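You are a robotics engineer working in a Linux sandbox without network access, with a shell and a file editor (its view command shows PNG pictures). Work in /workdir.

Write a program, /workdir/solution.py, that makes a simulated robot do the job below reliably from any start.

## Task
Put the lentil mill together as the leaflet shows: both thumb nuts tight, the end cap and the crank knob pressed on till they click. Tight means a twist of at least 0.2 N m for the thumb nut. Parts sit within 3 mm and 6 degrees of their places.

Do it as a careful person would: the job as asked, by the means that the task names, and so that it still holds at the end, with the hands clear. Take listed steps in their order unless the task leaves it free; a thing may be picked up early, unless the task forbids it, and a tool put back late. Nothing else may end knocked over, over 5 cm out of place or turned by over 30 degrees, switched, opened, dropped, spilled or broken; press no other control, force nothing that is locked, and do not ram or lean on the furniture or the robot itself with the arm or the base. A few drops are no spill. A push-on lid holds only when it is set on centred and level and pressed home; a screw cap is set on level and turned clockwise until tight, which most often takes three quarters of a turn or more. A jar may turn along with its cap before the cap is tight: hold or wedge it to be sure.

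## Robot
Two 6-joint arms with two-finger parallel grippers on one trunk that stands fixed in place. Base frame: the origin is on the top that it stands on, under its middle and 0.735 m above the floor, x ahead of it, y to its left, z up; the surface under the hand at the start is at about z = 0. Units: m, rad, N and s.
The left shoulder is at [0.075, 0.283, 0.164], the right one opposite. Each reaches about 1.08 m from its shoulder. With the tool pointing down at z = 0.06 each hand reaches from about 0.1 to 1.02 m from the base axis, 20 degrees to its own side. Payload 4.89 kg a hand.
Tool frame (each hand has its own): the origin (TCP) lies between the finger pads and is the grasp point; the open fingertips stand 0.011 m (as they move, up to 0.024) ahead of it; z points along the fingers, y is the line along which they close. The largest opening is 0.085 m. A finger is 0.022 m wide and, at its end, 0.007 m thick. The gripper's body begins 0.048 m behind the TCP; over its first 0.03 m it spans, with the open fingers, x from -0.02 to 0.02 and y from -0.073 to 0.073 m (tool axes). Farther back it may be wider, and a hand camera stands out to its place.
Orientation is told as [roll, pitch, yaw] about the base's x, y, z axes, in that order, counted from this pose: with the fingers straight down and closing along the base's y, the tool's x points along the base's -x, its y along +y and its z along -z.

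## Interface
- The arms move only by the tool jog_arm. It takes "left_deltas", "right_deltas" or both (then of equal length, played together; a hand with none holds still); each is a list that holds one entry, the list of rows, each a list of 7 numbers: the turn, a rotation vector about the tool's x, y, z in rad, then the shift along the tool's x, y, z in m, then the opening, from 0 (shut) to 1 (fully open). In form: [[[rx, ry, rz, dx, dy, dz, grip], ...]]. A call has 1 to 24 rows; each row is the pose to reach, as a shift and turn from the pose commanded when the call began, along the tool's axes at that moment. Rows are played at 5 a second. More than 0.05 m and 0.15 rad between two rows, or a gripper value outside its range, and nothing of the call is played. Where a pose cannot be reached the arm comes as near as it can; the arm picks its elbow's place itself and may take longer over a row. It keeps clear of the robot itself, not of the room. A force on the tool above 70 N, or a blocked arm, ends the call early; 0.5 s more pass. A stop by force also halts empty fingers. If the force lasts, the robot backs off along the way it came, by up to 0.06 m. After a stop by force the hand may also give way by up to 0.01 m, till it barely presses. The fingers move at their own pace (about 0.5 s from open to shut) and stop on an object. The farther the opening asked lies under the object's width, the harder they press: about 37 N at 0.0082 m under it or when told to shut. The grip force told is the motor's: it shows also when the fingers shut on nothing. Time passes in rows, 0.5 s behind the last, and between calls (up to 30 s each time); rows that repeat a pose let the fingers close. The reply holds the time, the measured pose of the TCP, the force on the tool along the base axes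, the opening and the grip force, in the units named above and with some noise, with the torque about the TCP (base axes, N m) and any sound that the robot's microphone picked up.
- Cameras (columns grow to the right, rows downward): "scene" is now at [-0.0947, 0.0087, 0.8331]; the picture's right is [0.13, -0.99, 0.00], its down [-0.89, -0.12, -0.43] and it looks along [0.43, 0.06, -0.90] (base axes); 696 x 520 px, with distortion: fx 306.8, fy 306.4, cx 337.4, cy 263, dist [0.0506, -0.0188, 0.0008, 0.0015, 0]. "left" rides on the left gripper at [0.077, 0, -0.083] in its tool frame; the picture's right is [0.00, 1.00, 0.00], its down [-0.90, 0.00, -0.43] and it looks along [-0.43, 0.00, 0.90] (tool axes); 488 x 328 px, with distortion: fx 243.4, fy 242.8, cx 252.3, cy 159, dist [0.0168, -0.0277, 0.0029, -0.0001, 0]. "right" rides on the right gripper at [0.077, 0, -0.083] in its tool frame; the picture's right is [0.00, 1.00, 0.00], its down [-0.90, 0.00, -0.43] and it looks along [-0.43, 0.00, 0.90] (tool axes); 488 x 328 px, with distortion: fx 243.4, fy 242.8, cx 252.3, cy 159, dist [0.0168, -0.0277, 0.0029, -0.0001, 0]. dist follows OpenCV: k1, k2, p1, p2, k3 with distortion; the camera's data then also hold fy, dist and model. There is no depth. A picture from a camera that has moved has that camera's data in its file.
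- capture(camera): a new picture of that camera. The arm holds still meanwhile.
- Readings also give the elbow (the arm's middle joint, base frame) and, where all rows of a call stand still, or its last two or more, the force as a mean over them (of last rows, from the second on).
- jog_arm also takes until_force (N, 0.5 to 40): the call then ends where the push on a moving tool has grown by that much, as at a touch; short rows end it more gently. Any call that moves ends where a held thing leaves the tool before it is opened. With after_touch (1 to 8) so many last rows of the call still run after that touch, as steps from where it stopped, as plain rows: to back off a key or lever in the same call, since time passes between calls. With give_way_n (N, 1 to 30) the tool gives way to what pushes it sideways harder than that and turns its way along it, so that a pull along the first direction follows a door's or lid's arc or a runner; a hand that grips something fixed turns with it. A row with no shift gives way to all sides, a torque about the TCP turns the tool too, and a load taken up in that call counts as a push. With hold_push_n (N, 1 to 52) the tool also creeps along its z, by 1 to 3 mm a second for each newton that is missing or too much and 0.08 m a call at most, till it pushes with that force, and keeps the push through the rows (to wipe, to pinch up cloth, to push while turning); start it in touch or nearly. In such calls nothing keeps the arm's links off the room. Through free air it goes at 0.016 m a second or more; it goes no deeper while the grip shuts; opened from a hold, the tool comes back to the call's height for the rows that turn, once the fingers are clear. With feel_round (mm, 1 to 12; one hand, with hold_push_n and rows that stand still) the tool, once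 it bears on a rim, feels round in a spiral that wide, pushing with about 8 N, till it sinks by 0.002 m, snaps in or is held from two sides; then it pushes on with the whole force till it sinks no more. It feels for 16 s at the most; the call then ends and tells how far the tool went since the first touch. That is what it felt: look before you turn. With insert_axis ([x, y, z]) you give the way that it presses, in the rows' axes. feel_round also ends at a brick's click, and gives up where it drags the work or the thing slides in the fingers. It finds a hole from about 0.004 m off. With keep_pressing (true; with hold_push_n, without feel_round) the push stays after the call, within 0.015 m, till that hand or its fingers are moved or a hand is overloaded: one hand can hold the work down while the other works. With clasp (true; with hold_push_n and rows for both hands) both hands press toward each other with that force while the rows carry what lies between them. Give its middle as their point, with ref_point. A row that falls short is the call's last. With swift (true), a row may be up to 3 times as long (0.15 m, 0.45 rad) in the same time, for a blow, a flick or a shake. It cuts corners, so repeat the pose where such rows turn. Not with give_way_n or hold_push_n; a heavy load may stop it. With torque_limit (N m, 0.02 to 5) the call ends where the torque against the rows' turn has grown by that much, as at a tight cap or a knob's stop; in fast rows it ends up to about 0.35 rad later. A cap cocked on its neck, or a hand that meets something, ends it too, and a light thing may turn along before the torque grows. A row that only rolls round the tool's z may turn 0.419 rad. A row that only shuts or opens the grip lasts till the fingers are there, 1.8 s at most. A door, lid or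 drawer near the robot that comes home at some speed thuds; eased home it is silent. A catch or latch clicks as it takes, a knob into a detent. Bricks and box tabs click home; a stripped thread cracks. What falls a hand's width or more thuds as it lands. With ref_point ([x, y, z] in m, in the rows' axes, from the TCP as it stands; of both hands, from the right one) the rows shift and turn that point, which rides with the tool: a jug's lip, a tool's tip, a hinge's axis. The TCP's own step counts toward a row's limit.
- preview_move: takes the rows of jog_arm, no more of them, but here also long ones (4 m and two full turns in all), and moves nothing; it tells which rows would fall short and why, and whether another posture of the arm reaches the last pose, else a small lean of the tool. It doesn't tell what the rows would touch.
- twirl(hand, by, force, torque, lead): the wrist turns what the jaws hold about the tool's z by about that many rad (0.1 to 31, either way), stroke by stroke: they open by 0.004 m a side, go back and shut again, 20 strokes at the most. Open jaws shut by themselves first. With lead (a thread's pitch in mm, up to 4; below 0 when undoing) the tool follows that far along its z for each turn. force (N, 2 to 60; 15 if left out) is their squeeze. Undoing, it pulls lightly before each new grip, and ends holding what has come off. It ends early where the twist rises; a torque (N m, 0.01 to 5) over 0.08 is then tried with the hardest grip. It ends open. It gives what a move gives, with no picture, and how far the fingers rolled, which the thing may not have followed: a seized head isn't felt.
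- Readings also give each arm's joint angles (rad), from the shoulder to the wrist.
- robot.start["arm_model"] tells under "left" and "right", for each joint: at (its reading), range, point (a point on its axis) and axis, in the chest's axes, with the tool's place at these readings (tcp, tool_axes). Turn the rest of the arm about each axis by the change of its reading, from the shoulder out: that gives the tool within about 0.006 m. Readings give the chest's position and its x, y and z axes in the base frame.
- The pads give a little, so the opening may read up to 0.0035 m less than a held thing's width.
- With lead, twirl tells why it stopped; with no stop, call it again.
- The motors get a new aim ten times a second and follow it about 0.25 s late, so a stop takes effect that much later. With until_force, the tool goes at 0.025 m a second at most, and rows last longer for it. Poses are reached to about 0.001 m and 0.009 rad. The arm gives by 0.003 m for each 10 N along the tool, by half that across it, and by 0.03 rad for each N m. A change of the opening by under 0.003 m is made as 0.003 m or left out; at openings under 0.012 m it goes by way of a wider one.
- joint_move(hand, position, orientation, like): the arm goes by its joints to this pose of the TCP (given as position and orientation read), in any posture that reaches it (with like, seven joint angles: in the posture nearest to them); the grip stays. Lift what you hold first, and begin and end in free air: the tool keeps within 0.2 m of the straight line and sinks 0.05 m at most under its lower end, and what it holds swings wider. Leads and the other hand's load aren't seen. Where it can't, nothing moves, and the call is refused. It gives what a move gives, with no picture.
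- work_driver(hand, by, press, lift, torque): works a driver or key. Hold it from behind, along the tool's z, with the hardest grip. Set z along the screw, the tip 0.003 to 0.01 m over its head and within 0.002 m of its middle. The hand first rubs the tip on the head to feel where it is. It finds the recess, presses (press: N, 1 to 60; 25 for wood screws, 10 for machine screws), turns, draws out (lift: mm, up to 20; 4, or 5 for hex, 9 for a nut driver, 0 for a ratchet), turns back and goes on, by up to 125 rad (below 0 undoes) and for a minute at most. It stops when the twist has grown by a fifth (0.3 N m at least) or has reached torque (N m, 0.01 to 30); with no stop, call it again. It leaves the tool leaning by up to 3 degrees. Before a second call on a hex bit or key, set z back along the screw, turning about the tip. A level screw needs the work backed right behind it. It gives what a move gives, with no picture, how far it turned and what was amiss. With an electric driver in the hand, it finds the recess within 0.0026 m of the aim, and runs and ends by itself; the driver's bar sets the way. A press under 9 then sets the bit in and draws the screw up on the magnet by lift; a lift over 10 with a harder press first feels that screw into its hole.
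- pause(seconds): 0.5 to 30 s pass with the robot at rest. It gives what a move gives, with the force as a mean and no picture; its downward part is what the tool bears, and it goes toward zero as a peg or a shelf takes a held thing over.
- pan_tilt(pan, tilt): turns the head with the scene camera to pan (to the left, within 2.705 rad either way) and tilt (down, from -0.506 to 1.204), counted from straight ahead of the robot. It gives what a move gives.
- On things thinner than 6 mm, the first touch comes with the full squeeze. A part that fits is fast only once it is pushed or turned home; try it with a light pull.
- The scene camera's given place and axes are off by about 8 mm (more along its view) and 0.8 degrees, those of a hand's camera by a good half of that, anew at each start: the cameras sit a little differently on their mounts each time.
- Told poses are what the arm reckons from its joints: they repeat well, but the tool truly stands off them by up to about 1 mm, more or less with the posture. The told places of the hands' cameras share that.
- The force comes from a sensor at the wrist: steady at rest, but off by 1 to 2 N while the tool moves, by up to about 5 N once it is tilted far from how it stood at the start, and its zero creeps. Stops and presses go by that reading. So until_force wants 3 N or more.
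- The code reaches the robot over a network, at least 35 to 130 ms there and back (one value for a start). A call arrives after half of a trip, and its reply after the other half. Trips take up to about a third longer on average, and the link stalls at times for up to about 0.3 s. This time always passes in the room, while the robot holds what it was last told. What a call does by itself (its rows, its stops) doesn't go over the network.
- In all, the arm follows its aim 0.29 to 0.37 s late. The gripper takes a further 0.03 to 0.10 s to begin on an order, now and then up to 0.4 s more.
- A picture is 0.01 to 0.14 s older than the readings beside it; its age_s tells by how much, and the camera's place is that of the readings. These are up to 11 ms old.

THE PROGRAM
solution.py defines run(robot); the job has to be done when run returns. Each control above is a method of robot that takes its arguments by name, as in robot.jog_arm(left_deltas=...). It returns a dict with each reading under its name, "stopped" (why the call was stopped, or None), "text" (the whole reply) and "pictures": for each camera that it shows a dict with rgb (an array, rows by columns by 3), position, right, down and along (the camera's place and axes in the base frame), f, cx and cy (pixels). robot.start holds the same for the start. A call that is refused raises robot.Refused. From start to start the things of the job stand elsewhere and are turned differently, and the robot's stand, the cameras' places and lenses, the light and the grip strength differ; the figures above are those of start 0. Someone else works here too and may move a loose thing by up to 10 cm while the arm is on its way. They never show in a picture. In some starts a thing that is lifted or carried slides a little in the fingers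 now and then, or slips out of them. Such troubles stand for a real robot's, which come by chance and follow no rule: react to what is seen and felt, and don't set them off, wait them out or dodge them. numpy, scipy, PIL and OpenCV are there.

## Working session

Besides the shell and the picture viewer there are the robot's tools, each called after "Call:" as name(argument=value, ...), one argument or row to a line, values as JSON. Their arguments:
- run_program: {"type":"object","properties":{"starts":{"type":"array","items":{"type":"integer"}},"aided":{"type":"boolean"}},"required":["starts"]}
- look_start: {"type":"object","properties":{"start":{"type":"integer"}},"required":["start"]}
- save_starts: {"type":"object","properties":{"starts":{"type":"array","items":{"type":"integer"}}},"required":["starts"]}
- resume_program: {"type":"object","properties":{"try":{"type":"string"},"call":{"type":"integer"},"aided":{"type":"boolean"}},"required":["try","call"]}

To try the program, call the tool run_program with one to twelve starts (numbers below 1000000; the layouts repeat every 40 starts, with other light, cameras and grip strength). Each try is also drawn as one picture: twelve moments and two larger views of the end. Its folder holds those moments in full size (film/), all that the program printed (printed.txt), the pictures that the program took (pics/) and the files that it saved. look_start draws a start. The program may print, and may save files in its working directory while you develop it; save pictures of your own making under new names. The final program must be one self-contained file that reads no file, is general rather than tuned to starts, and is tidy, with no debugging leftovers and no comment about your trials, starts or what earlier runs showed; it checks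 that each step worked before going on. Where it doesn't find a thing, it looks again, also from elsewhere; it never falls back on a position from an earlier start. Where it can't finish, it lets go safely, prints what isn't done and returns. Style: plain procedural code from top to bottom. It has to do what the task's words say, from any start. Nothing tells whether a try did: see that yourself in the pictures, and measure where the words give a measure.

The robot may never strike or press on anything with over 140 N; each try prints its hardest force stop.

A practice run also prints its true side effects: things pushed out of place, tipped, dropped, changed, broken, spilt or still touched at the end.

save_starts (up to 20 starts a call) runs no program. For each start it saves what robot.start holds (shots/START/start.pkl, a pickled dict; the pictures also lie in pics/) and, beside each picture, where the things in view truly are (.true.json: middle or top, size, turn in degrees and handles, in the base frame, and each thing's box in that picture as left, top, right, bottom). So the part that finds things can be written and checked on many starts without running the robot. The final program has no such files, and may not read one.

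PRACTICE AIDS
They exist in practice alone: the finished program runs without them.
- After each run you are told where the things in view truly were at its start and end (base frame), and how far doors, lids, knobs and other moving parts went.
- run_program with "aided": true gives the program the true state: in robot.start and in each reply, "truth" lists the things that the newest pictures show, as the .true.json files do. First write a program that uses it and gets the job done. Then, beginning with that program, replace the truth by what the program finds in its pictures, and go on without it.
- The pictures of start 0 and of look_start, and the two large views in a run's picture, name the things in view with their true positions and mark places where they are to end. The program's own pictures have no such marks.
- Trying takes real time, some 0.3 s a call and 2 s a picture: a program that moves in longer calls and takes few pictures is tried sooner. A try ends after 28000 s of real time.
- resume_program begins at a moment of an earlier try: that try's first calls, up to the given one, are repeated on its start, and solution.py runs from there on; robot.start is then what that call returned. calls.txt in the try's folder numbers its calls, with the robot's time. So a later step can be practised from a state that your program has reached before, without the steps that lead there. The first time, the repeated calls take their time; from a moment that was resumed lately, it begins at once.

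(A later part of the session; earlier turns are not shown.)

```bash
cd /workdir && cat dev/20_arm.py dev/25_world.py dev/30_move.py
```

```text
# ---------------------------------------------------------------------------------------------
# The arms: kinematics and clearance. The left arm is the mirror image of the right one.
# ---------------------------------------------------------------------------------------------

SHOULDER = np.array([0.06, -0.42, 0.164])
UPPER_ARM, FOREARM, WRIST, SIDE_STEP, HAND_LENGTH = 0.425, 0.392, 0.1, 0.134, 0.242
JOINT_LOW = np.array([-2.0, -1.5, 0.35, -1.0, 0.25, -2.95])
JOINT_HIGH = np.array([2.0, 1.8, 2.84, 4.6, 2.85, 2.95])
PARKED = np.array([[0.3, -0.15, 0.8, 0.85, 2.15, 0.0]])
MIRROR = np.diag([1.0, -1.0, 1.0, 1.0])
FULL_OPENING = 0.085


def mirrored(hand, poses):
    return MIRROR @ poses @ MIRROR if hand == "left" else poses


def link_frames(hand, joints):
    """The frames of turret, upper arm, forearm, wrist and tool for rows of joint angles."""
    turret = shift(*SHOULDER) @ turn("z", joints[:, 0])
    upper = turret @ turn("y", joints[:, 1])
    fore = upper @ shift(z=UPPER_ARM) @ turn("y", joints[:, 2])
    wrist = fore @ shift(0, SIDE_STEP, FOREARM) @ turn("y", -joints[:, 3])
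    tool = (wrist @ shift(x=WRIST) @ turn("x", math.pi / 2 - joints[:, 4]) @ DOWN
            @ turn("z", joints[:, 5]) @ shift(z=HAND_LENGTH))
    return [mirrored(hand, frame) for frame in (turret, upper, fore, wrist, tool)]


def joints_for(hand, poses):
    """Joint angles (elbow up, wrist unflipped) for tool poses, and which of them are in range."""
    poses = mirrored(hand, poses)
    centre = poses[:, :3, 3] - HAND_LENGTH * poses[:, :3, 2] - SHOULDER
    radius = np.maximum(np.hypot(centre[:, 0], centre[:, 1]), 1e-6)
    pan = np.arctan2(centre[:, 1], centre[:, 0]) - np.arcsin(np.minimum(1, SIDE_STEP / radius))
    local = turn("z", -pan) @ poses @ DOWN
    pitch = np.arctan2(local[:, 0, 2], local[:, 2, 2])
    sway = np.arcsin(np.clip(-local[:, 1, 2], -1, 1))
    spin = -np.arctan2(local[:, 1, 0], local[:, 1, 1])
    out = np.sqrt(np.maximum(radius ** 2 - SIDE_STEP ** 2, 0)) - WRIST * np.cos(pitch)
    up = centre[:, 2] + WRIST * np.sin(pitch)
    bend = (out ** 2 + up ** 2 - UPPER_ARM ** 2 - FOREARM ** 2) / (2 * UPPER_ARM * FOREARM)
    elbow = np.arccos(np.clip(bend, -1, 1))
    lift = np.arctan2(out, up) - np.arctan2(FOREARM * np.sin(elbow), UPPER_ARM + FOREARM * np.cos(elbow))
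    joints = np.stack([pan, lift, elbow, lift + elbow - pitch, math.pi / 2 - sway, spin], axis=1)
    fits = (radius > SIDE_STEP + 0.02) & np.all((joints > JOINT_LOW) & (joints < JOINT_HIGH), axis=1)
    return joints, fits


def beads(start, end, radius, count):
    """A row of spheres (x, y, z, radius), given in mm."""
    return np.c_[np.linspace(start, end, count), np.full(count, radius)] * MM


# Spheres round the turret, the upper arm, the forearm, the wrist and the last joint.
LINK_SPHERES = [
    np.vstack([beads((0, 0, -140), (0, 0, -140), 78, 1), beads((0, 0, -90), (0, 0, 25), 66, 4),
               beads((0, 60, 0), (0, 160, 0), 68, 3)]),
    np.vstack([beads((0, 138, 70), (0, 138, 360), 58, 7), beads((0, 155, 425), (0, 0, 425), 68, 4)]),
    np.vstack([beads((0, 7, 70), (0, 7, 340), 46, 8), beads((0, -20, 392), (0, 60, 392), 46, 3)]),
    beads((-25, 0, 0), (50, 0, 0), 46, 3),
    beads((0, 0, -265), (0, 0, -165), 45, 4),
]
MAST_SPHERES = np.vstack([beads((0, 0, 30), (0, 0, 30), 58, 1), beads((65, 0, 95), (-70, 0, 95), 42, 4),
                          beads((5, 0, 130), (-110, 0, 800), 34, 20), beads((-110, 0, 830), (-110, 0, 830), 90, 1)])


def fingertip(opening):
    """How far the fingertips stand ahead of the tool's origin at this opening."""
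    swing = 0.0377 - (FULL_OPENING - opening) / 2
    return math.sqrt(0.0572 ** 2 - swing ** 2) - 0.0325


@functools.lru_cache(maxsize=64)
def hand_spheres(opening):
    """Spheres round the gripper and its camera, in the tool's frame."""
    pad, tip = opening / 2 / MM, fingertip(opening) / MM
    shut = 1 - opening / FULL_OPENING
    finger = [beads((x, pad + 3.5, tip - 3.5), (x, pad + 3.5, tip - 31), 3.6, 5) for x in (-7.5, 0, 7.5)]
    finger += [beads((-11, pad + y, tip), (11, pad + y, tip), 0, 2) for y in (0, 7)]
    finger += [beads((x, pad + 8, tip - 12), (x, pad + 8, tip - 36), 6.5, 3) for x in (-5, 5)]
    finger += [beads((x, pad + 10, tip - 50), (x, 16, -64), 11, 4) for x in (-8, 8)]
    finger += [beads((0, pad + 22, tip - 52), (0, 58 - 6 * shut, -82 + 20 * shut), 12, 4)]
    finger = np.vstack(finger)
    body = [beads((0, -18, -68), (0, 18, -68), 21, 3), beads((0, -24, -92), (0, 24, -92), 22, 2),
            beads((0, 0, -128), (0, 0, -128), 42, 1), beads((24, -12, -110), (24, 12, -110), 16, 2),
            beads((-42, -8, -100), (-42, 8, -100), 22, 2), beads((80, -9, -98), (80, 9, -98), 19, 2),
            beads((45, 0, -118), (62, 0, -108), 11, 2)]
    return np.vstack([finger, finger * [1, -1, 1, 1], *body])


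def placed(frames, spheres):
    """The spheres as they lie for each of the frames."""
    centres = spheres[:, :3] @ frames[:, :3, :3].transpose(0, 2, 1) + frames[:, None, :3, 3]
    return np.concatenate([centres, np.broadcast_to(spheres[:, 3:], centres.shape[:2] + (1,))], axis=2)


def arm_spheres(hand, joints):
    side = [1, -1 if hand == "left" else 1, 1, 1]
    return [placed(frame, spheres * side) for frame, spheres in zip(link_frames(hand, joints), LINK_SPHERES)]


def sphere_gap(first, second):
    """The least gap between two sets of spheres, for each row of the first."""
    a, b = first[..., :3], second[..., :3]
    square = (a * a).sum(-1)[:, :, None] + (b * b).sum(-1)[:, None, :] - 2 * a @ b.transpose(0, 2, 1)
    return (np.sqrt(np.maximum(square, 0)) - first[:, :, None, 3] - second[:, None, :, 3]).min(axis=(1, 2))


def robot_gap(hand, joints, poses):
    """How far the arm stays from itself, from the mast and from the other arm."""
    turret, upper, fore, wrist, last = arm_spheres(hand, joints)
    gripper = placed(poses, hand_spheres(FULL_OPENING)[COARSE_HAND])
    far_end = np.concatenate([wrist, last, gripper], axis=1)
    other = other_hand(hand)
    others = [*arm_spheres(other, joint_angles(other)[None]),
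              placed(tool_pose(other)[None], hand_spheres(FULL_OPENING)[COARSE_HAND])]
    moving = np.concatenate([upper, fore, far_end], axis=1)
    return np.min([sphere_gap(far_end, np.concatenate([turret, upper], axis=1)) - 0.019,
                   sphere_gap(gripper, fore) - 0.018,
                   sphere_gap(moving, MAST_SPHERES[None]),
                   sphere_gap(moving, np.concatenate(others, axis=1)) - 0.02], axis=0)


COARSE_HAND = hand_spheres(FULL_OPENING)[:, 3] > 0.005


# ---------------------------------------------------------------------------------------------
# Clearance from the room and from the things on the table
# ---------------------------------------------------------------------------------------------

TABLE_WIDTH, BACK_WALL, BOARD_TOP = 1.38, 0.76, 0.01


def bound_gap(points, half, is_round):
    """The distance of points from a box or an upright cylinder that is centred on the origin."""
    if is_round:
        outside = np.stack([np.hypot(points[..., 0], points[..., 1]) - half[0], np.abs(points[..., 2]) - half[2]], -1)
    else:
        outside = np.abs(points) - half
    return np.linalg.norm(np.maximum(outside, 0), axis=-1) + np.minimum(outside.max(axis=-1), 0)


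def thing_gap(spheres, name, pose):
    """The least gap between each row of spheres and one thing, told exactly up to 5 cm."""
    shape = model_of(name)
    points = apply(inverse(pose), spheres[..., :3])
    near = np.linalg.norm(points - shape.middle, axis=-1) - spheres[..., 3] < shape.radius + 0.05
    gap = np.full(near.shape, 0.05)
    if near.any():
        points, radii = points[near], spheres[..., 3][near]
        gaps = []
        for bound, planes in zip(shape.bounds, np.split(shape.planes, shape.plane_starts[1:])):
            rough = bound_gap(points - bound[0], *bound[1:]) - radii
            close = rough < (0.05 if len(planes) < 9 else 0.006)
            exact = (points[close] @ planes[:, :3].T + planes[:, 3]).max(axis=1) - radii[close]
            rough[close] = np.maximum(rough[close], exact)
            gaps.append(rough)
        gap[near] = np.min(gaps, axis=0)
    return gap.min(axis=1)


def room_gap(spheres, skip=()):
    """The least gap between each row of spheres and the table, the walls and the things."""
    x, y, z, radius = np.moveaxis(spheres, -1, 0)
    walls = np.minimum(BACK_WALL - x, now.table_middle + TABLE_WIDTH / 2 + 0.01 - y)
    gaps = [(np.minimum(z, walls) - radius).min(axis=1, initial=0.05)]
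    low, high = (spheres[..., :3] - spheres[..., 3:]).min(axis=(0, 1)), (spheres[..., :3] + spheres[..., 3:]).max(axis=(0, 1))
    for name, pose in now.things.items():
        corners = apply(pose, model_of(name).corners)
        if name not in skip and np.maximum(corners.min(axis=0) - high, low - corners.max(axis=0)).max() < 0.05:
            gaps.append(thing_gap(spheres, name, pose))
    if not now.surveyed:
        gaps.append(thing_gap(spheres, "clutter", np.eye(4)))
    return np.min(gaps, axis=0)


def things_at(points, depth):
    """The names of the things in which one of the points lies deeper than depth."""
    spheres = np.c_[points, np.zeros(len(points))][None]
    return [name for name, pose in now.things.items() if thing_gap(spheres, name, pose)[0] < -depth]


def off_edge(board, points):
    """How far points lie outside the edge of a board, seen from above."""
    return (np.abs(apply(inverse(now.things[board]), points)) - model_of(board).bounds[0][1])[:, :2].max(axis=1)


def boards():
    return [name for name in now.things if kind_of(name) == "board"]


def hovering(name, pose):
    """How far a part at this pose is above the table or a board; near a board's edge either will do."""
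    corners = apply(pose, model_of(name).corners)
    outside = np.min([off_edge(board, corners) for board in boards()], axis=0)
    least, most = ((corners[:, 2] - BOARD_TOP * (outside < margin)).min() for margin in (0.004, -0.004))
    return min(max(0.0, least), most)


def load_spheres(name):
    """Points all over a part, as spheres without a radius."""
    shape = model_of(name)
    points = shape.points[::max(1, len(shape.points) // 120)]
    return np.c_[points, np.zeros(len(points))]


def arm_gap(hand, poses, skip=()):
    """How much room the arm behind the gripper has to spare at each pose; -1 if out of reach."""
    joints, fits = joints_for(hand, poses)
    gap = np.full(len(poses), -1.0)
    if fits.any():
        links = np.concatenate(arm_spheres(hand, joints[fits])[1:], axis=1)
        gap[fits] = np.minimum(robot_gap(hand, joints[fits], poses[fits]), room_gap(links, skip) - 0.015)
    return gap


def hand_gap(poses, opening, skip=()):
    return room_gap(placed(poses, hand_spheres(opening)), skip)


def gaps_at(hand, poses):
    """For each pose, the least gap of the hand with its load, and the room that the arm has to spare."""
    load = now.load[hand]
    skip = [load.name] if load else []
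    gap = hand_gap(poses, load.width if load else now.opening[hand], skip)
    if load:
        gap = np.minimum(gap, room_gap(placed(poses @ load.in_hand, load_spheres(load.name)), skip))
    return np.c_[gap, arm_gap(hand, poses, skip)]


def is_free(hand, pose, gap=0.012):
    return (gaps_at(hand, pose[None]) > [gap, 0.002]).all()


# ---------------------------------------------------------------------------------------------
# Moving
# ---------------------------------------------------------------------------------------------

def other_hand(hand):
    return "left" if hand == "right" else "right"


def tool_pose(hand):
    pose = shift(*now.reading[hand + "_position"])
    pose[:3, :3] = Rotation.from_euler("xyz", now.reading[hand + "_orientation"]).as_matrix()
    return pose @ DOWN


def joint_angles(hand):
    return np.delete(now.reading[hand + "_joint angles"], 2)


def record(reply):
    now.reading.update(reply)
    now.heard += str(reply.get("heard") or "")
    for hand, load in now.load.items():
        if load:
            now.things[load.name] = tool_pose(hand) @ load.in_hand
    return reply


def force_on(hand):
    return np.array(now.reading[hand + "_force"])


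def deltas(hand, steps):
    return {hand + "_deltas": [[[*map(float, step), now.opening[hand] / FULL_OPENING] for step in steps]]}


def play(hand, steps, **options):
    """Plays steps from the commanded pose, kept in now.aim; tells whether an asked limit ended them."""
    stopped = record(now.robot.jog_arm(**deltas(hand, steps), **options))["stopped"]
    now.aim[hand] = tool_pose(hand) if stopped else now.aim[hand] @ nudge(steps[-1])
    now.parked.discard(hand)
    if stopped and not (options and any(word in stopped for word in ("asked", "torque", "twist"))):
        raise Failed(f"the {hand} arm stopped: {stopped}")
    return bool(stopped)


def jog(hand, poses, **options):
    return play(hand, [step_between(now.aim[hand], pose) for pose in poses], **options)


def set_grip(hand, opening):
    now.opening[hand] = opening
    jog(hand, [now.aim[hand]])


def feel_to(hand, goal, force, pace=0.002):
    """Goes straight towards a pose, by pace a row, and tells whether a push stopped the hand."""
    path = straight(now.aim[hand], goal, pace)[1:]
    return any(jog(hand, part, until_force=force) for part in np.array_split(path, math.ceil(len(path) / 24)))


def follow(hand, path, speed=1.0):
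    """Moves along a finely spaced path, starting and stopping softly."""
    steps = np.array([step_between(a, b) for a, b in zip(path, path[1:])])
    joint_steps = np.abs(np.diff(joints_for(hand, path)[0], axis=0)).max(axis=1)
    cost = np.max([np.linalg.norm(steps[:, 3:], axis=1) / 0.04, np.linalg.norm(steps[:, :3], axis=1) / 0.12,
                   np.minimum(joint_steps, 0.3) / 0.2], axis=0) / speed
    clock = np.r_[0, np.cumsum(cost + 1e-9)]
    legs = math.ceil(clock[-1] / 19)
    for leg in range(legs):
        span = clock[-1] / legs
        count = math.ceil(span) + 2
        pace = np.minimum(1, np.minimum(np.arange(1, count + 1), np.arange(count, 0, -1)) / 2.0)
        moments = span * (leg + np.cumsum(pace) / pace.sum())
        where = np.interp(moments, clock, np.arange(len(clock)))
        whole = np.minimum(where.astype(int), len(steps) - 1)
        poses = [path[k] @ nudge(steps[k] * share) for k, share in zip(whole, where - whole)]
        jog(hand, poses + poses[-1:])
    error = step_between(now.aim[hand], tool_pose(hand))
    if np.linalg.norm(error[3:]) > 0.008:
        now.aim[hand] = tool_pose(hand)
        raise Failed(f"the {hand} arm fell short")
    now.aim[hand] = now.aim[hand] @ nudge(0.3 * error)


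def go_straight(hand, goal, speed=1.0):
    follow(hand, straight(now.aim[hand], goal), speed)


def by_joints(hand, start, end):
    """The tool's poses while all joints run evenly from one pose to the other."""
    first, last = joints_for(hand, np.array([start, end]))[0]
    count = max(1, math.ceil(np.abs(last - first).max() / 0.035))
    return link_frames(hand, np.linspace(first, last, count + 1))[-1]


def raised(pose, height):
    return shift(z=max(0.0, height - pose[2, 3])) @ pose


def routes(hand, start, goal):
    """Ways from start to goal, the plain ones first."""
    yield straight(start, goal)
    yield by_joints(hand, start, goal)
    for back in (0.0, 0.04):
        leave, arrive = start @ shift(z=-back), goal @ shift(z=-back)
        for height in (0.08, 0.13, 0.18, 0.23, 0.28, 0.34):
            up, over = raised(leave, height), raised(arrive, height)
            for middle in (by_joints(hand, up, over), straight(up, over)):
                yield np.concatenate([straight(start, leave), straight(leave, up), middle,
                                      straight(over, arrive), straight(arrive, goal)])
    chance = np.random.default_rng(0)
    for _ in range(120):
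        leave, arrive = [raised(pose @ shift(z=-chance.uniform(0, 0.08)), chance.uniform(0.03, 0.3))
                         for pose in (start, goal)]
        joints = joints_for(hand, np.array([leave, arrive]))[0]
        mix = chance.uniform(0, 1, 6)
        via = link_frames(hand, (mix * joints[0] + (1 - mix) * joints[1] + chance.normal(0, 0.3, 6))[None])[-1][0]
        via = raised(via, 0.15)
        yield np.concatenate([straight(start, leave), by_joints(hand, leave, via), by_joints(hand, via, arrive),
                              straight(arrive, goal)])


def is_clear(hand, path, ends, room):
    """Whether a path leaves the hand this much room; near its ends it need only be as clear as they are."""
    joints, fits = joints_for(hand, path)
    steps = np.abs(np.diff(joints, axis=0)).max(axis=1)
    way = np.r_[0, np.cumsum(steps)][:, None]
    if not fits[way[:, 0] > 0.15].all() or steps.max() > 0.3:
        return False
    need = np.minimum(ends[0] + 0.08 * np.maximum(0, way - 0.1), ends[1] + 0.08 * np.maximum(0, way[-1] - way - 0.1))
    path, need = path[fits], np.minimum(need - 0.002, [room, room / 2 - 0.001])[fits]
    return all((gaps_at(hand, path[k::5]) >= need[k::5]).all() for k in (0, 2, 4, 1, 3) if k < len(path))


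def robot_agrees(hand, path):
    """Whether the robot's own guard lets the arm follow a path."""
    steps = [step_between(now.aim[hand], path[k]) for k in np.linspace(0, len(path) - 1, 25)[1:].round().astype(int)]
    return "fall short" not in now.robot.preview_move(**deltas(hand, steps))["text"]


def way_to(hand, goal, rooms=(0.018, 0.007, 0.002)):
    """A path to the pose that touches nothing, with as much room as can be had, or None."""
    start = tool_pose(hand)
    ends = gaps_at(hand, np.array([start, goal]))
    ends[0, 1] = max(ends[0, 1], -0.03)
    if ends[1].min() < 0:
        return None
    clear = (path for room in rooms for path in routes(hand, start, goal) if is_clear(hand, path, ends, room))
    return next((path for path in itertools.islice(clear, 12)
                 if arm_gap(hand, path).min() > 0.015 or robot_agrees(hand, path)), None)


def travel(hand, *goals):
    """Takes the hand to the first of the poses to which there is a clear way."""
    for goal in goals:
        if (path := way_to(hand, goal)) is not None:
            return follow(hand, path, 0.8 if now.load[hand] else 1.0)
    raise Failed(f"there is no clear way for the {hand} arm")


def park(hand):
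    """Raises an arm high above its shoulder, where it hides nothing and is in nobody's way."""
    if hand not in now.parked:
        travel(hand, link_frames(hand, PARKED)[-1][0])
        now.parked.add(hand)


def clear_hands():
    for hand in sorted(HANDS, key=lambda hand: -abs(tool_pose(hand)[1, 3])):
        park(hand)


def hands_for(point):
    """Gives the hands in turn, each once the other is out of its way: the nearer one first, but for every third try."""
    for hand in HANDS if (point[1] > now.table_middle / 2) != (now.attempt % 3 == 2) else HANDS[::-1]:
        park(other_hand(hand))
        yield hand
```

```bash
cd /workdir && cat dev/40_see.py dev/42_search.py
```

```text
# ---------------------------------------------------------------------------------------------
# Seeing: matching the models' edges to pictures
# ---------------------------------------------------------------------------------------------

# A hand camera in its tool's frame: x along the picture's rows, y down its columns, z ahead.
CAMERA = shift(0.0766, 0, -0.0835) @ turn("y", -0.4445) @ turn("z", math.pi / 2)


def shading(colour):
    """A picture's slopes along its rows and down its columns, and its local brightness."""
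    smooth = cv2.GaussianBlur(colour, (0, 0), 0.7)
    across, down = (cv2.Sobel(smooth, cv2.CV_32F, *order, scale=1 / 8) for order in ((1, 0), (0, 1)))
    return across, down, cv2.GaussianBlur(colour.mean(axis=2), (0, 0), 2) + 25


def make_view(camera, picture):
    """A picture with its camera's data and the spheres round those parts of the robot that it shows."""
    told = np.eye(4)
    told[:3] = np.array([picture[key] for key in ("right", "down", "along", "position")]).T
    colour = picture["rgb"].astype(np.float32)
    spheres = [MAST_SPHERES[:-8]]
    for hand in HANDS:
        tool = told @ inverse(CAMERA) if hand == camera else tool_pose(hand)
        gripper = hand_spheres(max(0.0, now.reading[hand + "_gripper_width"])).copy()
        gripper[gripper[:, 3] == 0.012, 3] += 0.004
        spheres.append(placed(tool[None], gripper[gripper[:, 2] > -0.07] if hand == camera else gripper)[0])
        spheres += [link[0] for link in arm_spheres(hand, joint_angles(hand)[None])]
    spheres = np.vstack(spheres)
    x, y, z = apply(inverse(told), spheres[:, :3]).T
    radius = spheres[:, 3]
    ahead = (radius > 0) & (z > 1.5 * radius) & (np.hypot(x, y) < 1.5 * z + 2 * radius)
    return SimpleNamespace(
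        camera=camera, told=told, colour=colour, lens=picture["dist"], size=np.array(colour.shape[1::-1]),
        focal=np.array([picture["f"], picture["fy"]]), centre=np.array([picture["cx"], picture["cy"]]),
        shading=shading(colour), matches={}, robot=spheres[ahead])


def take_view(camera):
    return make_view(camera, record(now.robot.capture(camera=camera))["pictures"][camera])


def camera_pose(view):
    return view.told @ now.mount[view.camera]


def to_pixels(view, points):
    """Where points, given in the camera's frame, show in the picture."""
    k1, k2, p1, p2 = view.lens[:4]
    x, y = np.moveaxis(points[..., :2] / np.maximum(points[..., 2:], 1e-3), -1, 0)
    square = np.minimum(x * x + y * y, 2.4)
    grow = 1 + k1 * square + k2 * square ** 2
    return np.stack([x * grow + 2 * p1 * x * y + p2 * (square + 2 * x * x),
                     y * grow + p1 * (square + 2 * y * y) + 2 * p2 * x * y], axis=-1) * view.focal + view.centre


def sight_lines(view, pixels):
    """The directions, in the camera's frame, in which it sees these pixels."""
    lines = np.c_[(pixels - view.centre) / view.focal, np.ones(len(pixels))]
    for _ in range(4):
        lines[:, :2] += (pixels - to_pixels(view, lines)) / view.focal
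    return lines


def sample(image, pixels, method=cv2.INTER_CUBIC):
    pixels = pixels.astype(np.float32)
    return cv2.remap(image, pixels[..., 0], pixels[..., 1], method, borderMode=cv2.BORDER_REPLICATE)


def behind_solids(shape, points, eye):
    """Which points the shape hides from the eye; all are given in the shape's frame."""
    depth = points @ shape.planes[:, :3].T + shape.planes[:, 3] + 0.3 * MM
    slope = (eye - points) @ shape.planes[:, :3].T + 1e-12
    crossing = -depth / slope
    enter = np.maximum.reduceat(np.where(slope < 0, crossing, 0), shape.plane_starts, axis=1)
    leave = np.minimum.reduceat(np.where(slope > 0, crossing, 1), shape.plane_starts, axis=1)
    return (np.maximum(enter, 0) < np.minimum(leave, 1)).any(axis=1)


def behind_robot(view, points):
    """Which points, given in the camera's frame, the robot hides."""
    centres = apply(inverse(camera_pose(view)), view.robot[:, :3])
    distance = np.linalg.norm(points, axis=1, keepdims=True)
    towards = (points / distance) @ centres.T
    along = np.minimum(towards, distance)
    miss = (centres ** 2).sum(axis=1) - 2 * along * towards + along ** 2
    return (miss < (view.robot[:, 3] + 0.9 * MM) ** 2).any(axis=1)


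def in_sight(view, points):
    """Which points, given in the camera's frame, are in the picture and not behind the robot."""
    pixels = to_pixels(view, points)
    return np.all((pixels > 3) & (pixels < view.size - 4), axis=1) & (points[:, 2] > 0.02) & ~behind_robot(view, points)


def shows(view, points):
    """Which points, given in the base frame, are in sight."""
    return in_sight(view, apply(inverse(camera_pose(view)), np.reshape(points, (-1, 3))))


def tints(view, points):
    """How much redder and how much bluer than green the picture is at points of the base frame."""
    pixels = to_pixels(view, apply(inverse(camera_pose(view)), points))
    column, row = np.clip(pixels.round().astype(int), 0, view.size - 1).T
    red, green, blue = np.log(cv2.blur(view.colour, (3, 3))[row, column] + 8).T
    return np.c_[red - green, blue - green]


def behind_things(points, eye, skip):
    """Which points, given in the base frame, other known things hide from the eye."""
    hidden = np.zeros(len(points), bool)
    middle = points.mean(axis=0)
    spread = np.linalg.norm(points - middle, axis=1).max()
    for name, pose in now.things.items():
        shape = model_of(name)
        offset = apply(pose, shape.middle) - middle
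        ray = unit(eye - middle)
        if name not in skip and np.linalg.norm(offset - max(0, offset @ ray) * ray) < shape.radius + spread:
            local = inverse(pose)
            hidden |= behind_solids(shape, apply(local, points), apply(local, eye))
    return hidden


def facing(shape, eye):
    """The numbers of the edge points that show from an eye, given in the shape's frame."""
    faces = [((eye - shape.points) * normals).sum(axis=1) > 0 for normals in (shape.first, shape.second)]
    shown = np.flatnonzero(np.where(shape.sharp, faces[0] | faces[1], faces[0] ^ faces[1]))
    return shown[~behind_solids(shape, shape.points[shown], eye)]


def outline(view, name, pose):
    """The numbers of a thing's edge points that show when it has this pose in the camera's frame."""
    shape, camera = model_of(name), camera_pose(view)
    shown = facing(shape, inverse(pose)[:3, 3])
    shown = shown[in_sight(view, apply(pose, shape.points[shown]))]
    if len(shown):
        shown = shown[~behind_things(apply(camera @ pose, shape.points[shown]), camera[:3, 3], [name])]
    return shown


def drawn(view, shape, pose, shown):
    """The pixels of edge points, the edges' normals there, and their lengths in pixels."""
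    points = shape.points[shown]
    pixels = to_pixels(view, apply(pose, points))
    run = to_pixels(view, apply(pose, points + shape.tangents[shown] * shape.lengths[shown, None])) - pixels
    return pixels, unit(run[:, ::-1] * [1, -1]), np.linalg.norm(run, axis=1)


def edge_strength(across, down, light, nx, ny):
    """How clear an edge with the normal (nx, ny) is in a shading, from 0 to 1, and its slope."""
    slope = np.linalg.norm(across * nx + down * ny, axis=2)
    sideways = np.linalg.norm(across * ny - down * nx, axis=2)
    contrast = np.maximum(0, slope - sideways) / light
    return contrast ** 2 / (contrast ** 2 + 0.06 ** 2), slope


def find_edges(view, pixels, normals, reach):
    """For each pixel, the best edge within reach along its normal, and how clear that is."""
    offsets = np.arange(-reach - 0.5, reach + 0.6, 0.5)
    lines = pixels[:, None] + offsets[:, None] * normals[:, None]
    clear, slope = edge_strength(*(sample(image, lines) for image in view.shading), *normals.T[..., None, None])
    before, here, after = slope[:, :-2], slope[:, 1:-1], slope[:, 2:]
    merit = ((here >= before) & (here > after)) * clear[:, 1:-1] * np.sqrt(here)
    best = (merit * np.exp(-1.5 * (offsets[1:-1] / reach) ** 2)).argmax(axis=1)
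    pick = np.arange(len(pixels)), best
    fine = 0.25 * (after - before)[pick] / np.maximum(1e-3, (2 * here - before - after)[pick])
    found = pixels + (offsets[1:-1][best] + np.clip(fine, -0.25, 0.25))[:, None] * normals
    return found, clear[:, 1:-1][pick] * (merit[pick] > 0)


def find_outline(view, pixels, normals, reach):
    """The pixels shifted and scaled all alike to where their edges are clearest, and how clear that is."""
    steps = np.stack(np.meshgrid(*[np.arange(-reach, reach + 1, 2.0)] * 2), axis=-1).reshape(-1, 2)
    some = slice(None, None, 1 + len(pixels) // 80)
    fits = []
    for growth in (0, -0.025, 0.025, -0.05, 0.05):
        grown = pixels + growth * (pixels - pixels.mean(axis=0))
        shadings = (sample(image, grown[some, None] + steps, cv2.INTER_NEAREST) for image in view.shading)
        clear = edge_strength(*shadings, *normals[some].T[..., None, None])[0].mean(axis=0)
        fits.append((grown + steps[clear.argmax()], np.full(len(pixels), clear.max())))
    return max(fits, key=lambda fit: fit[1][0])


def fit_edges(sightings, spread, reaches):
    """Finds the values that bring the models' edges onto the pictures' edges.

    sightings(values) lists (view, name, pose in that camera's frame); the values are expected
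    within spread of zero. Returns them and the share of the outline that was found.
    """
    spread = np.asarray(spread, float)
    values, share = np.zeros(len(spread)), 0.0
    for reach in reaches:
        matches = []
        for view, name, pose in sightings(values):
            shown = outline(view, name, pose)
            if len(shown) < 8:
                matches.append(None)
                continue
            pixels, normals, lengths = drawn(view, model_of(name), pose, shown)
            found = (find_outline if reach > 8 else find_edges)(view, pixels, normals, reach)
            matches.append((shown, normals, np.minimum(lengths, 6), *found))
        if not any(matches):
            return values, 0.0
        lengths, clear = (np.concatenate([match[k] for match in matches if match]) for k in (2, 4))

        def misses(values):
            return np.concatenate([
                ((to_pixels(view, apply(pose, model_of(name).points[match[0]])) - match[3]) * match[1]).sum(axis=1)
                for (view, name, pose), match in zip(sightings(values), matches) if match])

        miss = misses(values)
        jacobian = np.array([misses(values + 0.001 * step) - miss for step in np.diag(spread)]).T / 0.001
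        change = np.zeros(len(spread))
        for scale in np.geomspace(reach, np.clip(reach / 5, 0.35, 3), 5):
            weight = 0.5 * lengths * clear / (1 + ((miss + jacobian @ change) / scale) ** 2) ** 2
            normal = (jacobian.T * weight) @ jacobian + np.eye(len(spread))
            change = -np.linalg.solve(normal, (jacobian.T * weight) @ miss + values / spread)
        values = values + change * spread
        share = (lengths * clear * np.exp(-(miss + jacobian @ change) ** 2 / 1.0)).sum() / lengths.sum()
    return values, share


def moved(shape, pose, step):
    """The pose after a step in the base's axes that turns about the shape's middle."""
    middle = apply(pose, shape.middle)
    return shift(*middle) @ nudge(step) @ shift(*-middle) @ pose


def refine(name, pose, views, spread, reaches=(4, 3, 2, 1.5), pivot=None):
    """The pose of a thing that suits the views best, and the share of its outline that shows.

    The spread is told in the frame of the pivot, or else in the base's axes about the thing's middle.
    """
    pivot = shift(*apply(pose, model_of(name).middle)) if pivot is None else pivot
    cameras, local = [inverse(camera_pose(view)) for view in views], inverse(pivot) @ pose

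    def sightings(step):
        trial = pivot @ nudge(step) @ local
        return [(view, name, camera @ trial) for view, camera in zip(views, cameras)]

    step, share = fit_edges(sightings, spread, reaches)
    return pivot @ nudge(step) @ local, share


# ---------------------------------------------------------------------------------------------
# Searching pictures for things
# ---------------------------------------------------------------------------------------------

DIRECTIONS = 8
UNSEEN = 0.2

# The colours of things, as the ranges of three logarithms: how much redder and how much bluer than
# the table they are, and how much brighter than what lies round them.
RED = [(0.4, 3), (-0.1, 0.7), (-4, 4)]
BRASS = [(-0.25, 0.45), (-3, -0.3), (-4, 4)]
WOOD = [(-0.12, 0.22), (-0.42, -0.09), (-4, 4)]
WHITE = [(-0.28, -0.08), (0.17, 0.4), (-0.5, 4)]
BLACK = [(-0.42, -0.1), (0.2, 0.5), (-4, -0.9)]
STEEL = [(-0.5, 0.08), (-0.08, 0.5), (-4, -0.25)]
COLOURS = {"hopper": RED, "nut": BRASS, "sleeve": BRASS, "drawer": WOOD, "knob": WOOD, "cap": WHITE,
           "crank": BLACK, "spindle": STEEL, "cone": STEEL, "ring": STEEL}


def colour_map(view, kind):
    """How well each pixel has the colour of a kind of thing, from 0 to 1."""
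    if kind not in view.matches:
        red, green, blue = np.moveaxis(np.log(cv2.blur(view.colour, (3, 3)) + 8), -1, 0)
        around = cv2.resize(cv2.medianBlur(view.colour[::4, ::4, 1].astype(np.uint8), 27), tuple(view.size))
        hues = np.dstack([red - green, blue - green, green - np.log(around + 8.0)]) - [*now.tint[view.camera], 0]
        low, high = np.transpose(COLOURS.get(kind, [(-9, 9)] * 3))
        outside = np.maximum(0, np.maximum(low - hues, hues - high)) / [0.05, 0.05, 0.12]
        view.matches[kind] = np.exp(-(outside ** 2).sum(axis=2)).astype(np.float32)
    return view.matches[kind]


def silhouette(view, solids, pose):
    """A mask of the pixels that convex solids at a pose cover."""
    mask = np.zeros(view.colour.shape[:2], np.uint8)
    for corners in solids:
        points = apply(inverse(camera_pose(view)) @ pose, corners)
        points = (points[:, None] + (points[None] - points[:, None]) / 2).reshape(-1, 3) if len(points) < 9 else points
        points = points[points[:, 2] > 0.01]
        if len(points) > 2:
            cv2.fillConvexPoly(mask, cv2.convexHull(to_pixels(view, points).round().astype(np.int32)), 1)
    return mask > 0


def covered(view, names):
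    """A mask of the pixels that show the robot or one of the named things."""
    coarse = np.stack(np.meshgrid(*(np.arange(1.5, size, 4) for size in view.size)), axis=-1)
    lines = sight_lines(view, coarse.reshape(-1, 2))
    reach = view.told[2, 3] / np.maximum(0.3, -lines @ view.told[2, :3])
    mask = behind_robot(view, lines * reach[:, None]).reshape(coarse.shape[:2]).astype(np.uint8)
    mask = cv2.resize(mask, tuple(view.size), interpolation=cv2.INTER_NEAREST)
    for name in names:
        mask |= silhouette(view, model_of(name).solids, now.things[name])
    return cv2.dilate(mask, np.ones((3, 3))) > 0


def clue_maps(view, kind, level, hidden):
    """Maps (0 to 255) of the picture shrunk by level: one for each direction of edges, then the colour's."""
    def shrunk(image):
        height, width = np.array(image.shape[:2]) // level
        return cv2.resize(image[:height * level, :width * level], (width, height), interpolation=cv2.INTER_AREA)

    slopes = shading(shrunk(view.colour))
    maps = np.array([edge_strength(*slopes, math.cos(angle), math.sin(angle))[0]
                     for angle in np.arange(DIRECTIONS) * math.pi / DIRECTIONS] + [shrunk(colour_map(view, kind))])
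    maps[:, shrunk(hidden.astype(np.float32)) > 0.3] = UNSEEN
    return (255 * maps).astype(np.uint8)


def edge_direction(runs):
    """Which of the edge maps holds edges that run like these."""
    return np.round(np.arctan2(-runs[..., 0], runs[..., 1]) / math.pi * DIRECTIONS).astype(int) % DIRECTIONS


@functools.cache
def templates(kind, slant, distance, tipped):
    """A thing in each of its rests and turns, as an eye above the x axis sees it at this slant.

    Gives the poses, the upright ones about the thing's middle, and for each the points and tangents
    of its outline and some points inside it.
    Tipped adds the poses in which a round part can lean against something.
    """
    shape = MODELS[kind]
    rests = list(shape.rests)
    if tipped and shape.symmetry >= 6:
        rests += list(turn("y", np.radians([20, 40, 60, 105, 150])))
    eye = distance * np.array([math.sin(slant), 0, math.cos(slant)])
    poses = []
    for rest in rests:
        count = 48 if shape.radius > 0.03 else 24
        turns = np.arange(max(1, count // shape.symmetry) if abs(rest[2, 2]) > 0.999 else count) * 2 * math.pi / count
        rest = shift(*-apply(rest, shape.middle)) @ rest
        rise = -apply(rest, shape.corners)[:, 2].min() - shape.middle[2]
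        poses += list(shift(*eye * rise / eye[2]) @ turn("z", turns) @ rest)
    points, tangents = [], []
    for pose in poses:
        shown = facing(shape, apply(inverse(pose), eye))
        runs = shape.tangents[shown] @ pose[:3, :3].T
        lengths = np.cumsum(np.linalg.norm(np.cross(runs, eye), axis=1) * shape.lengths[shown])
        chosen = np.searchsorted(lengths, (np.arange(48) + 0.5) / 48 * lengths[-1])
        points.append(apply(pose, shape.points[shown[chosen]]))
        tangents.append(runs[chosen])
    return np.array(poses), np.array(points), np.array(tangents), np.array([apply(pose, shape.inside) for pose in poses])


def merit(edges, colour):
    """How well a thing suits, from the shares of its outline and of its area that look right."""
    return edges * np.minimum(1, 0.15 + 1.2 * colour)


def search(kind, view, hidden, wanted, tipped=False, count=4):
    """The upright poses, and the others, at which a kind of thing suits a picture best, with their scores.

    The picture is gone through tile by tile; wanted(point) tells where its middle may be.
    """
    shape, camera = MODELS[kind], camera_pose(view)
    eye, height = camera[:3, 3], shape.middle[2] + 0.005
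    usual = (eye[2] - height) / max(0.5, -camera[2, 2])
    grain = min(shape.radius / 16, np.ptp(shape.corners, axis=0).min() / 9)
    level = int(np.clip(round(view.focal[0] * grain / usual), 1, 6))
    tile = int(np.clip(1.2 * usual / shape.middle[2], 6, 16))
    margin = 64
    maps = np.pad(clue_maps(view, kind, level, hidden), ((0, 0), (margin,) * 2, (margin,) * 2),
                  constant_values=round(255 * UNSEEN))
    windows = np.lib.stride_tricks.sliding_window_view(maps, (tile, tile), axis=(1, 2))
    coloured = ndimage.maximum_filter(ndimage.uniform_filter(maps[-1], 3), tile + 12) > 128

    def spot(pixel):
        line = camera[:3, :3] @ sight_lines(view, (np.array([pixel], float) + 0.5) * level - 0.5)[0]
        return eye + line * (height - eye[2]) / min(line[2], -0.3)

    def mean_over(layer, pixels):
        column, row = np.moveaxis(((pixels + 0.5) / level - 0.5).round().astype(int) - tile // 2 + margin, -1, 0)
        values = windows[layer, np.clip(row, 0, windows.shape[1] - 1), np.clip(column, 0, windows.shape[2] - 1)]
        return values.sum(axis=1, dtype=np.uint16).reshape(len(pixels), -1) / np.float32(255 * pixels.shape[1])

    found = [[], []]
    for corner in itertools.product(*(range(0, size // level, tile) for size in view.size)):
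        centre = np.array(corner) + tile // 2
        if not coloured[centre[1] + margin, centre[0] + margin] or not wanted(point := spot(centre)):
            continue
        back = eye - point
        frame = shift(*point) @ turn("z", math.atan2(back[1], back[0]))
        slant = round(math.acos(unit(back)[2]) / 0.2) * 0.2
        poses, points, tangents, inside = templates(kind, slant, round(usual, 1), tipped)
        local = inverse(camera) @ frame
        pixels = to_pixels(view, apply(local, points))
        runs = to_pixels(view, apply(local, points + MM * tangents)) - pixels
        scores = merit(mean_over(edge_direction(runs), pixels), mean_over(-1, to_pixels(view, apply(local, inside))))
        upright = poses[:, 2, 2] > 0.999
        for group, members in zip(found, (np.flatnonzero(upright), np.flatnonzero(~upright))):
            for k in members[np.argsort(-scores[members].max(axis=1))[:4]]:
                step = divmod(scores[k].argmax(), tile)[::-1]
                group.append((scores[k].max(), np.add(corner, step), frame @ poses[k], point))
    best = [[], []]
    for group, kept in zip(found, best):
        for score, pixel, pose, point in sorted(group, key=lambda entry: -entry[0])[:100]:
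            pose = shift(*spot(pixel) - point) @ pose
            if len(kept) < count and not any(is_same(kind, pose, other) for _, other in kept):
                kept.append((score, pose))
    return best


def is_same(kind, pose, other, slack=0.008, angle=0.5):
    """Whether two poses of a thing are nearly one, as far as its symmetry lets them be told apart."""
    shape = MODELS[kind]
    if np.linalg.norm(apply(pose, shape.middle) - apply(other, shape.middle)) > slack:
        return False
    traces = (alike(kind, pose)[:, :3, :3] * other[:3, :3]).sum(axis=(1, 2))
    return traces.max() > 1 + 2 * math.cos(angle)
```

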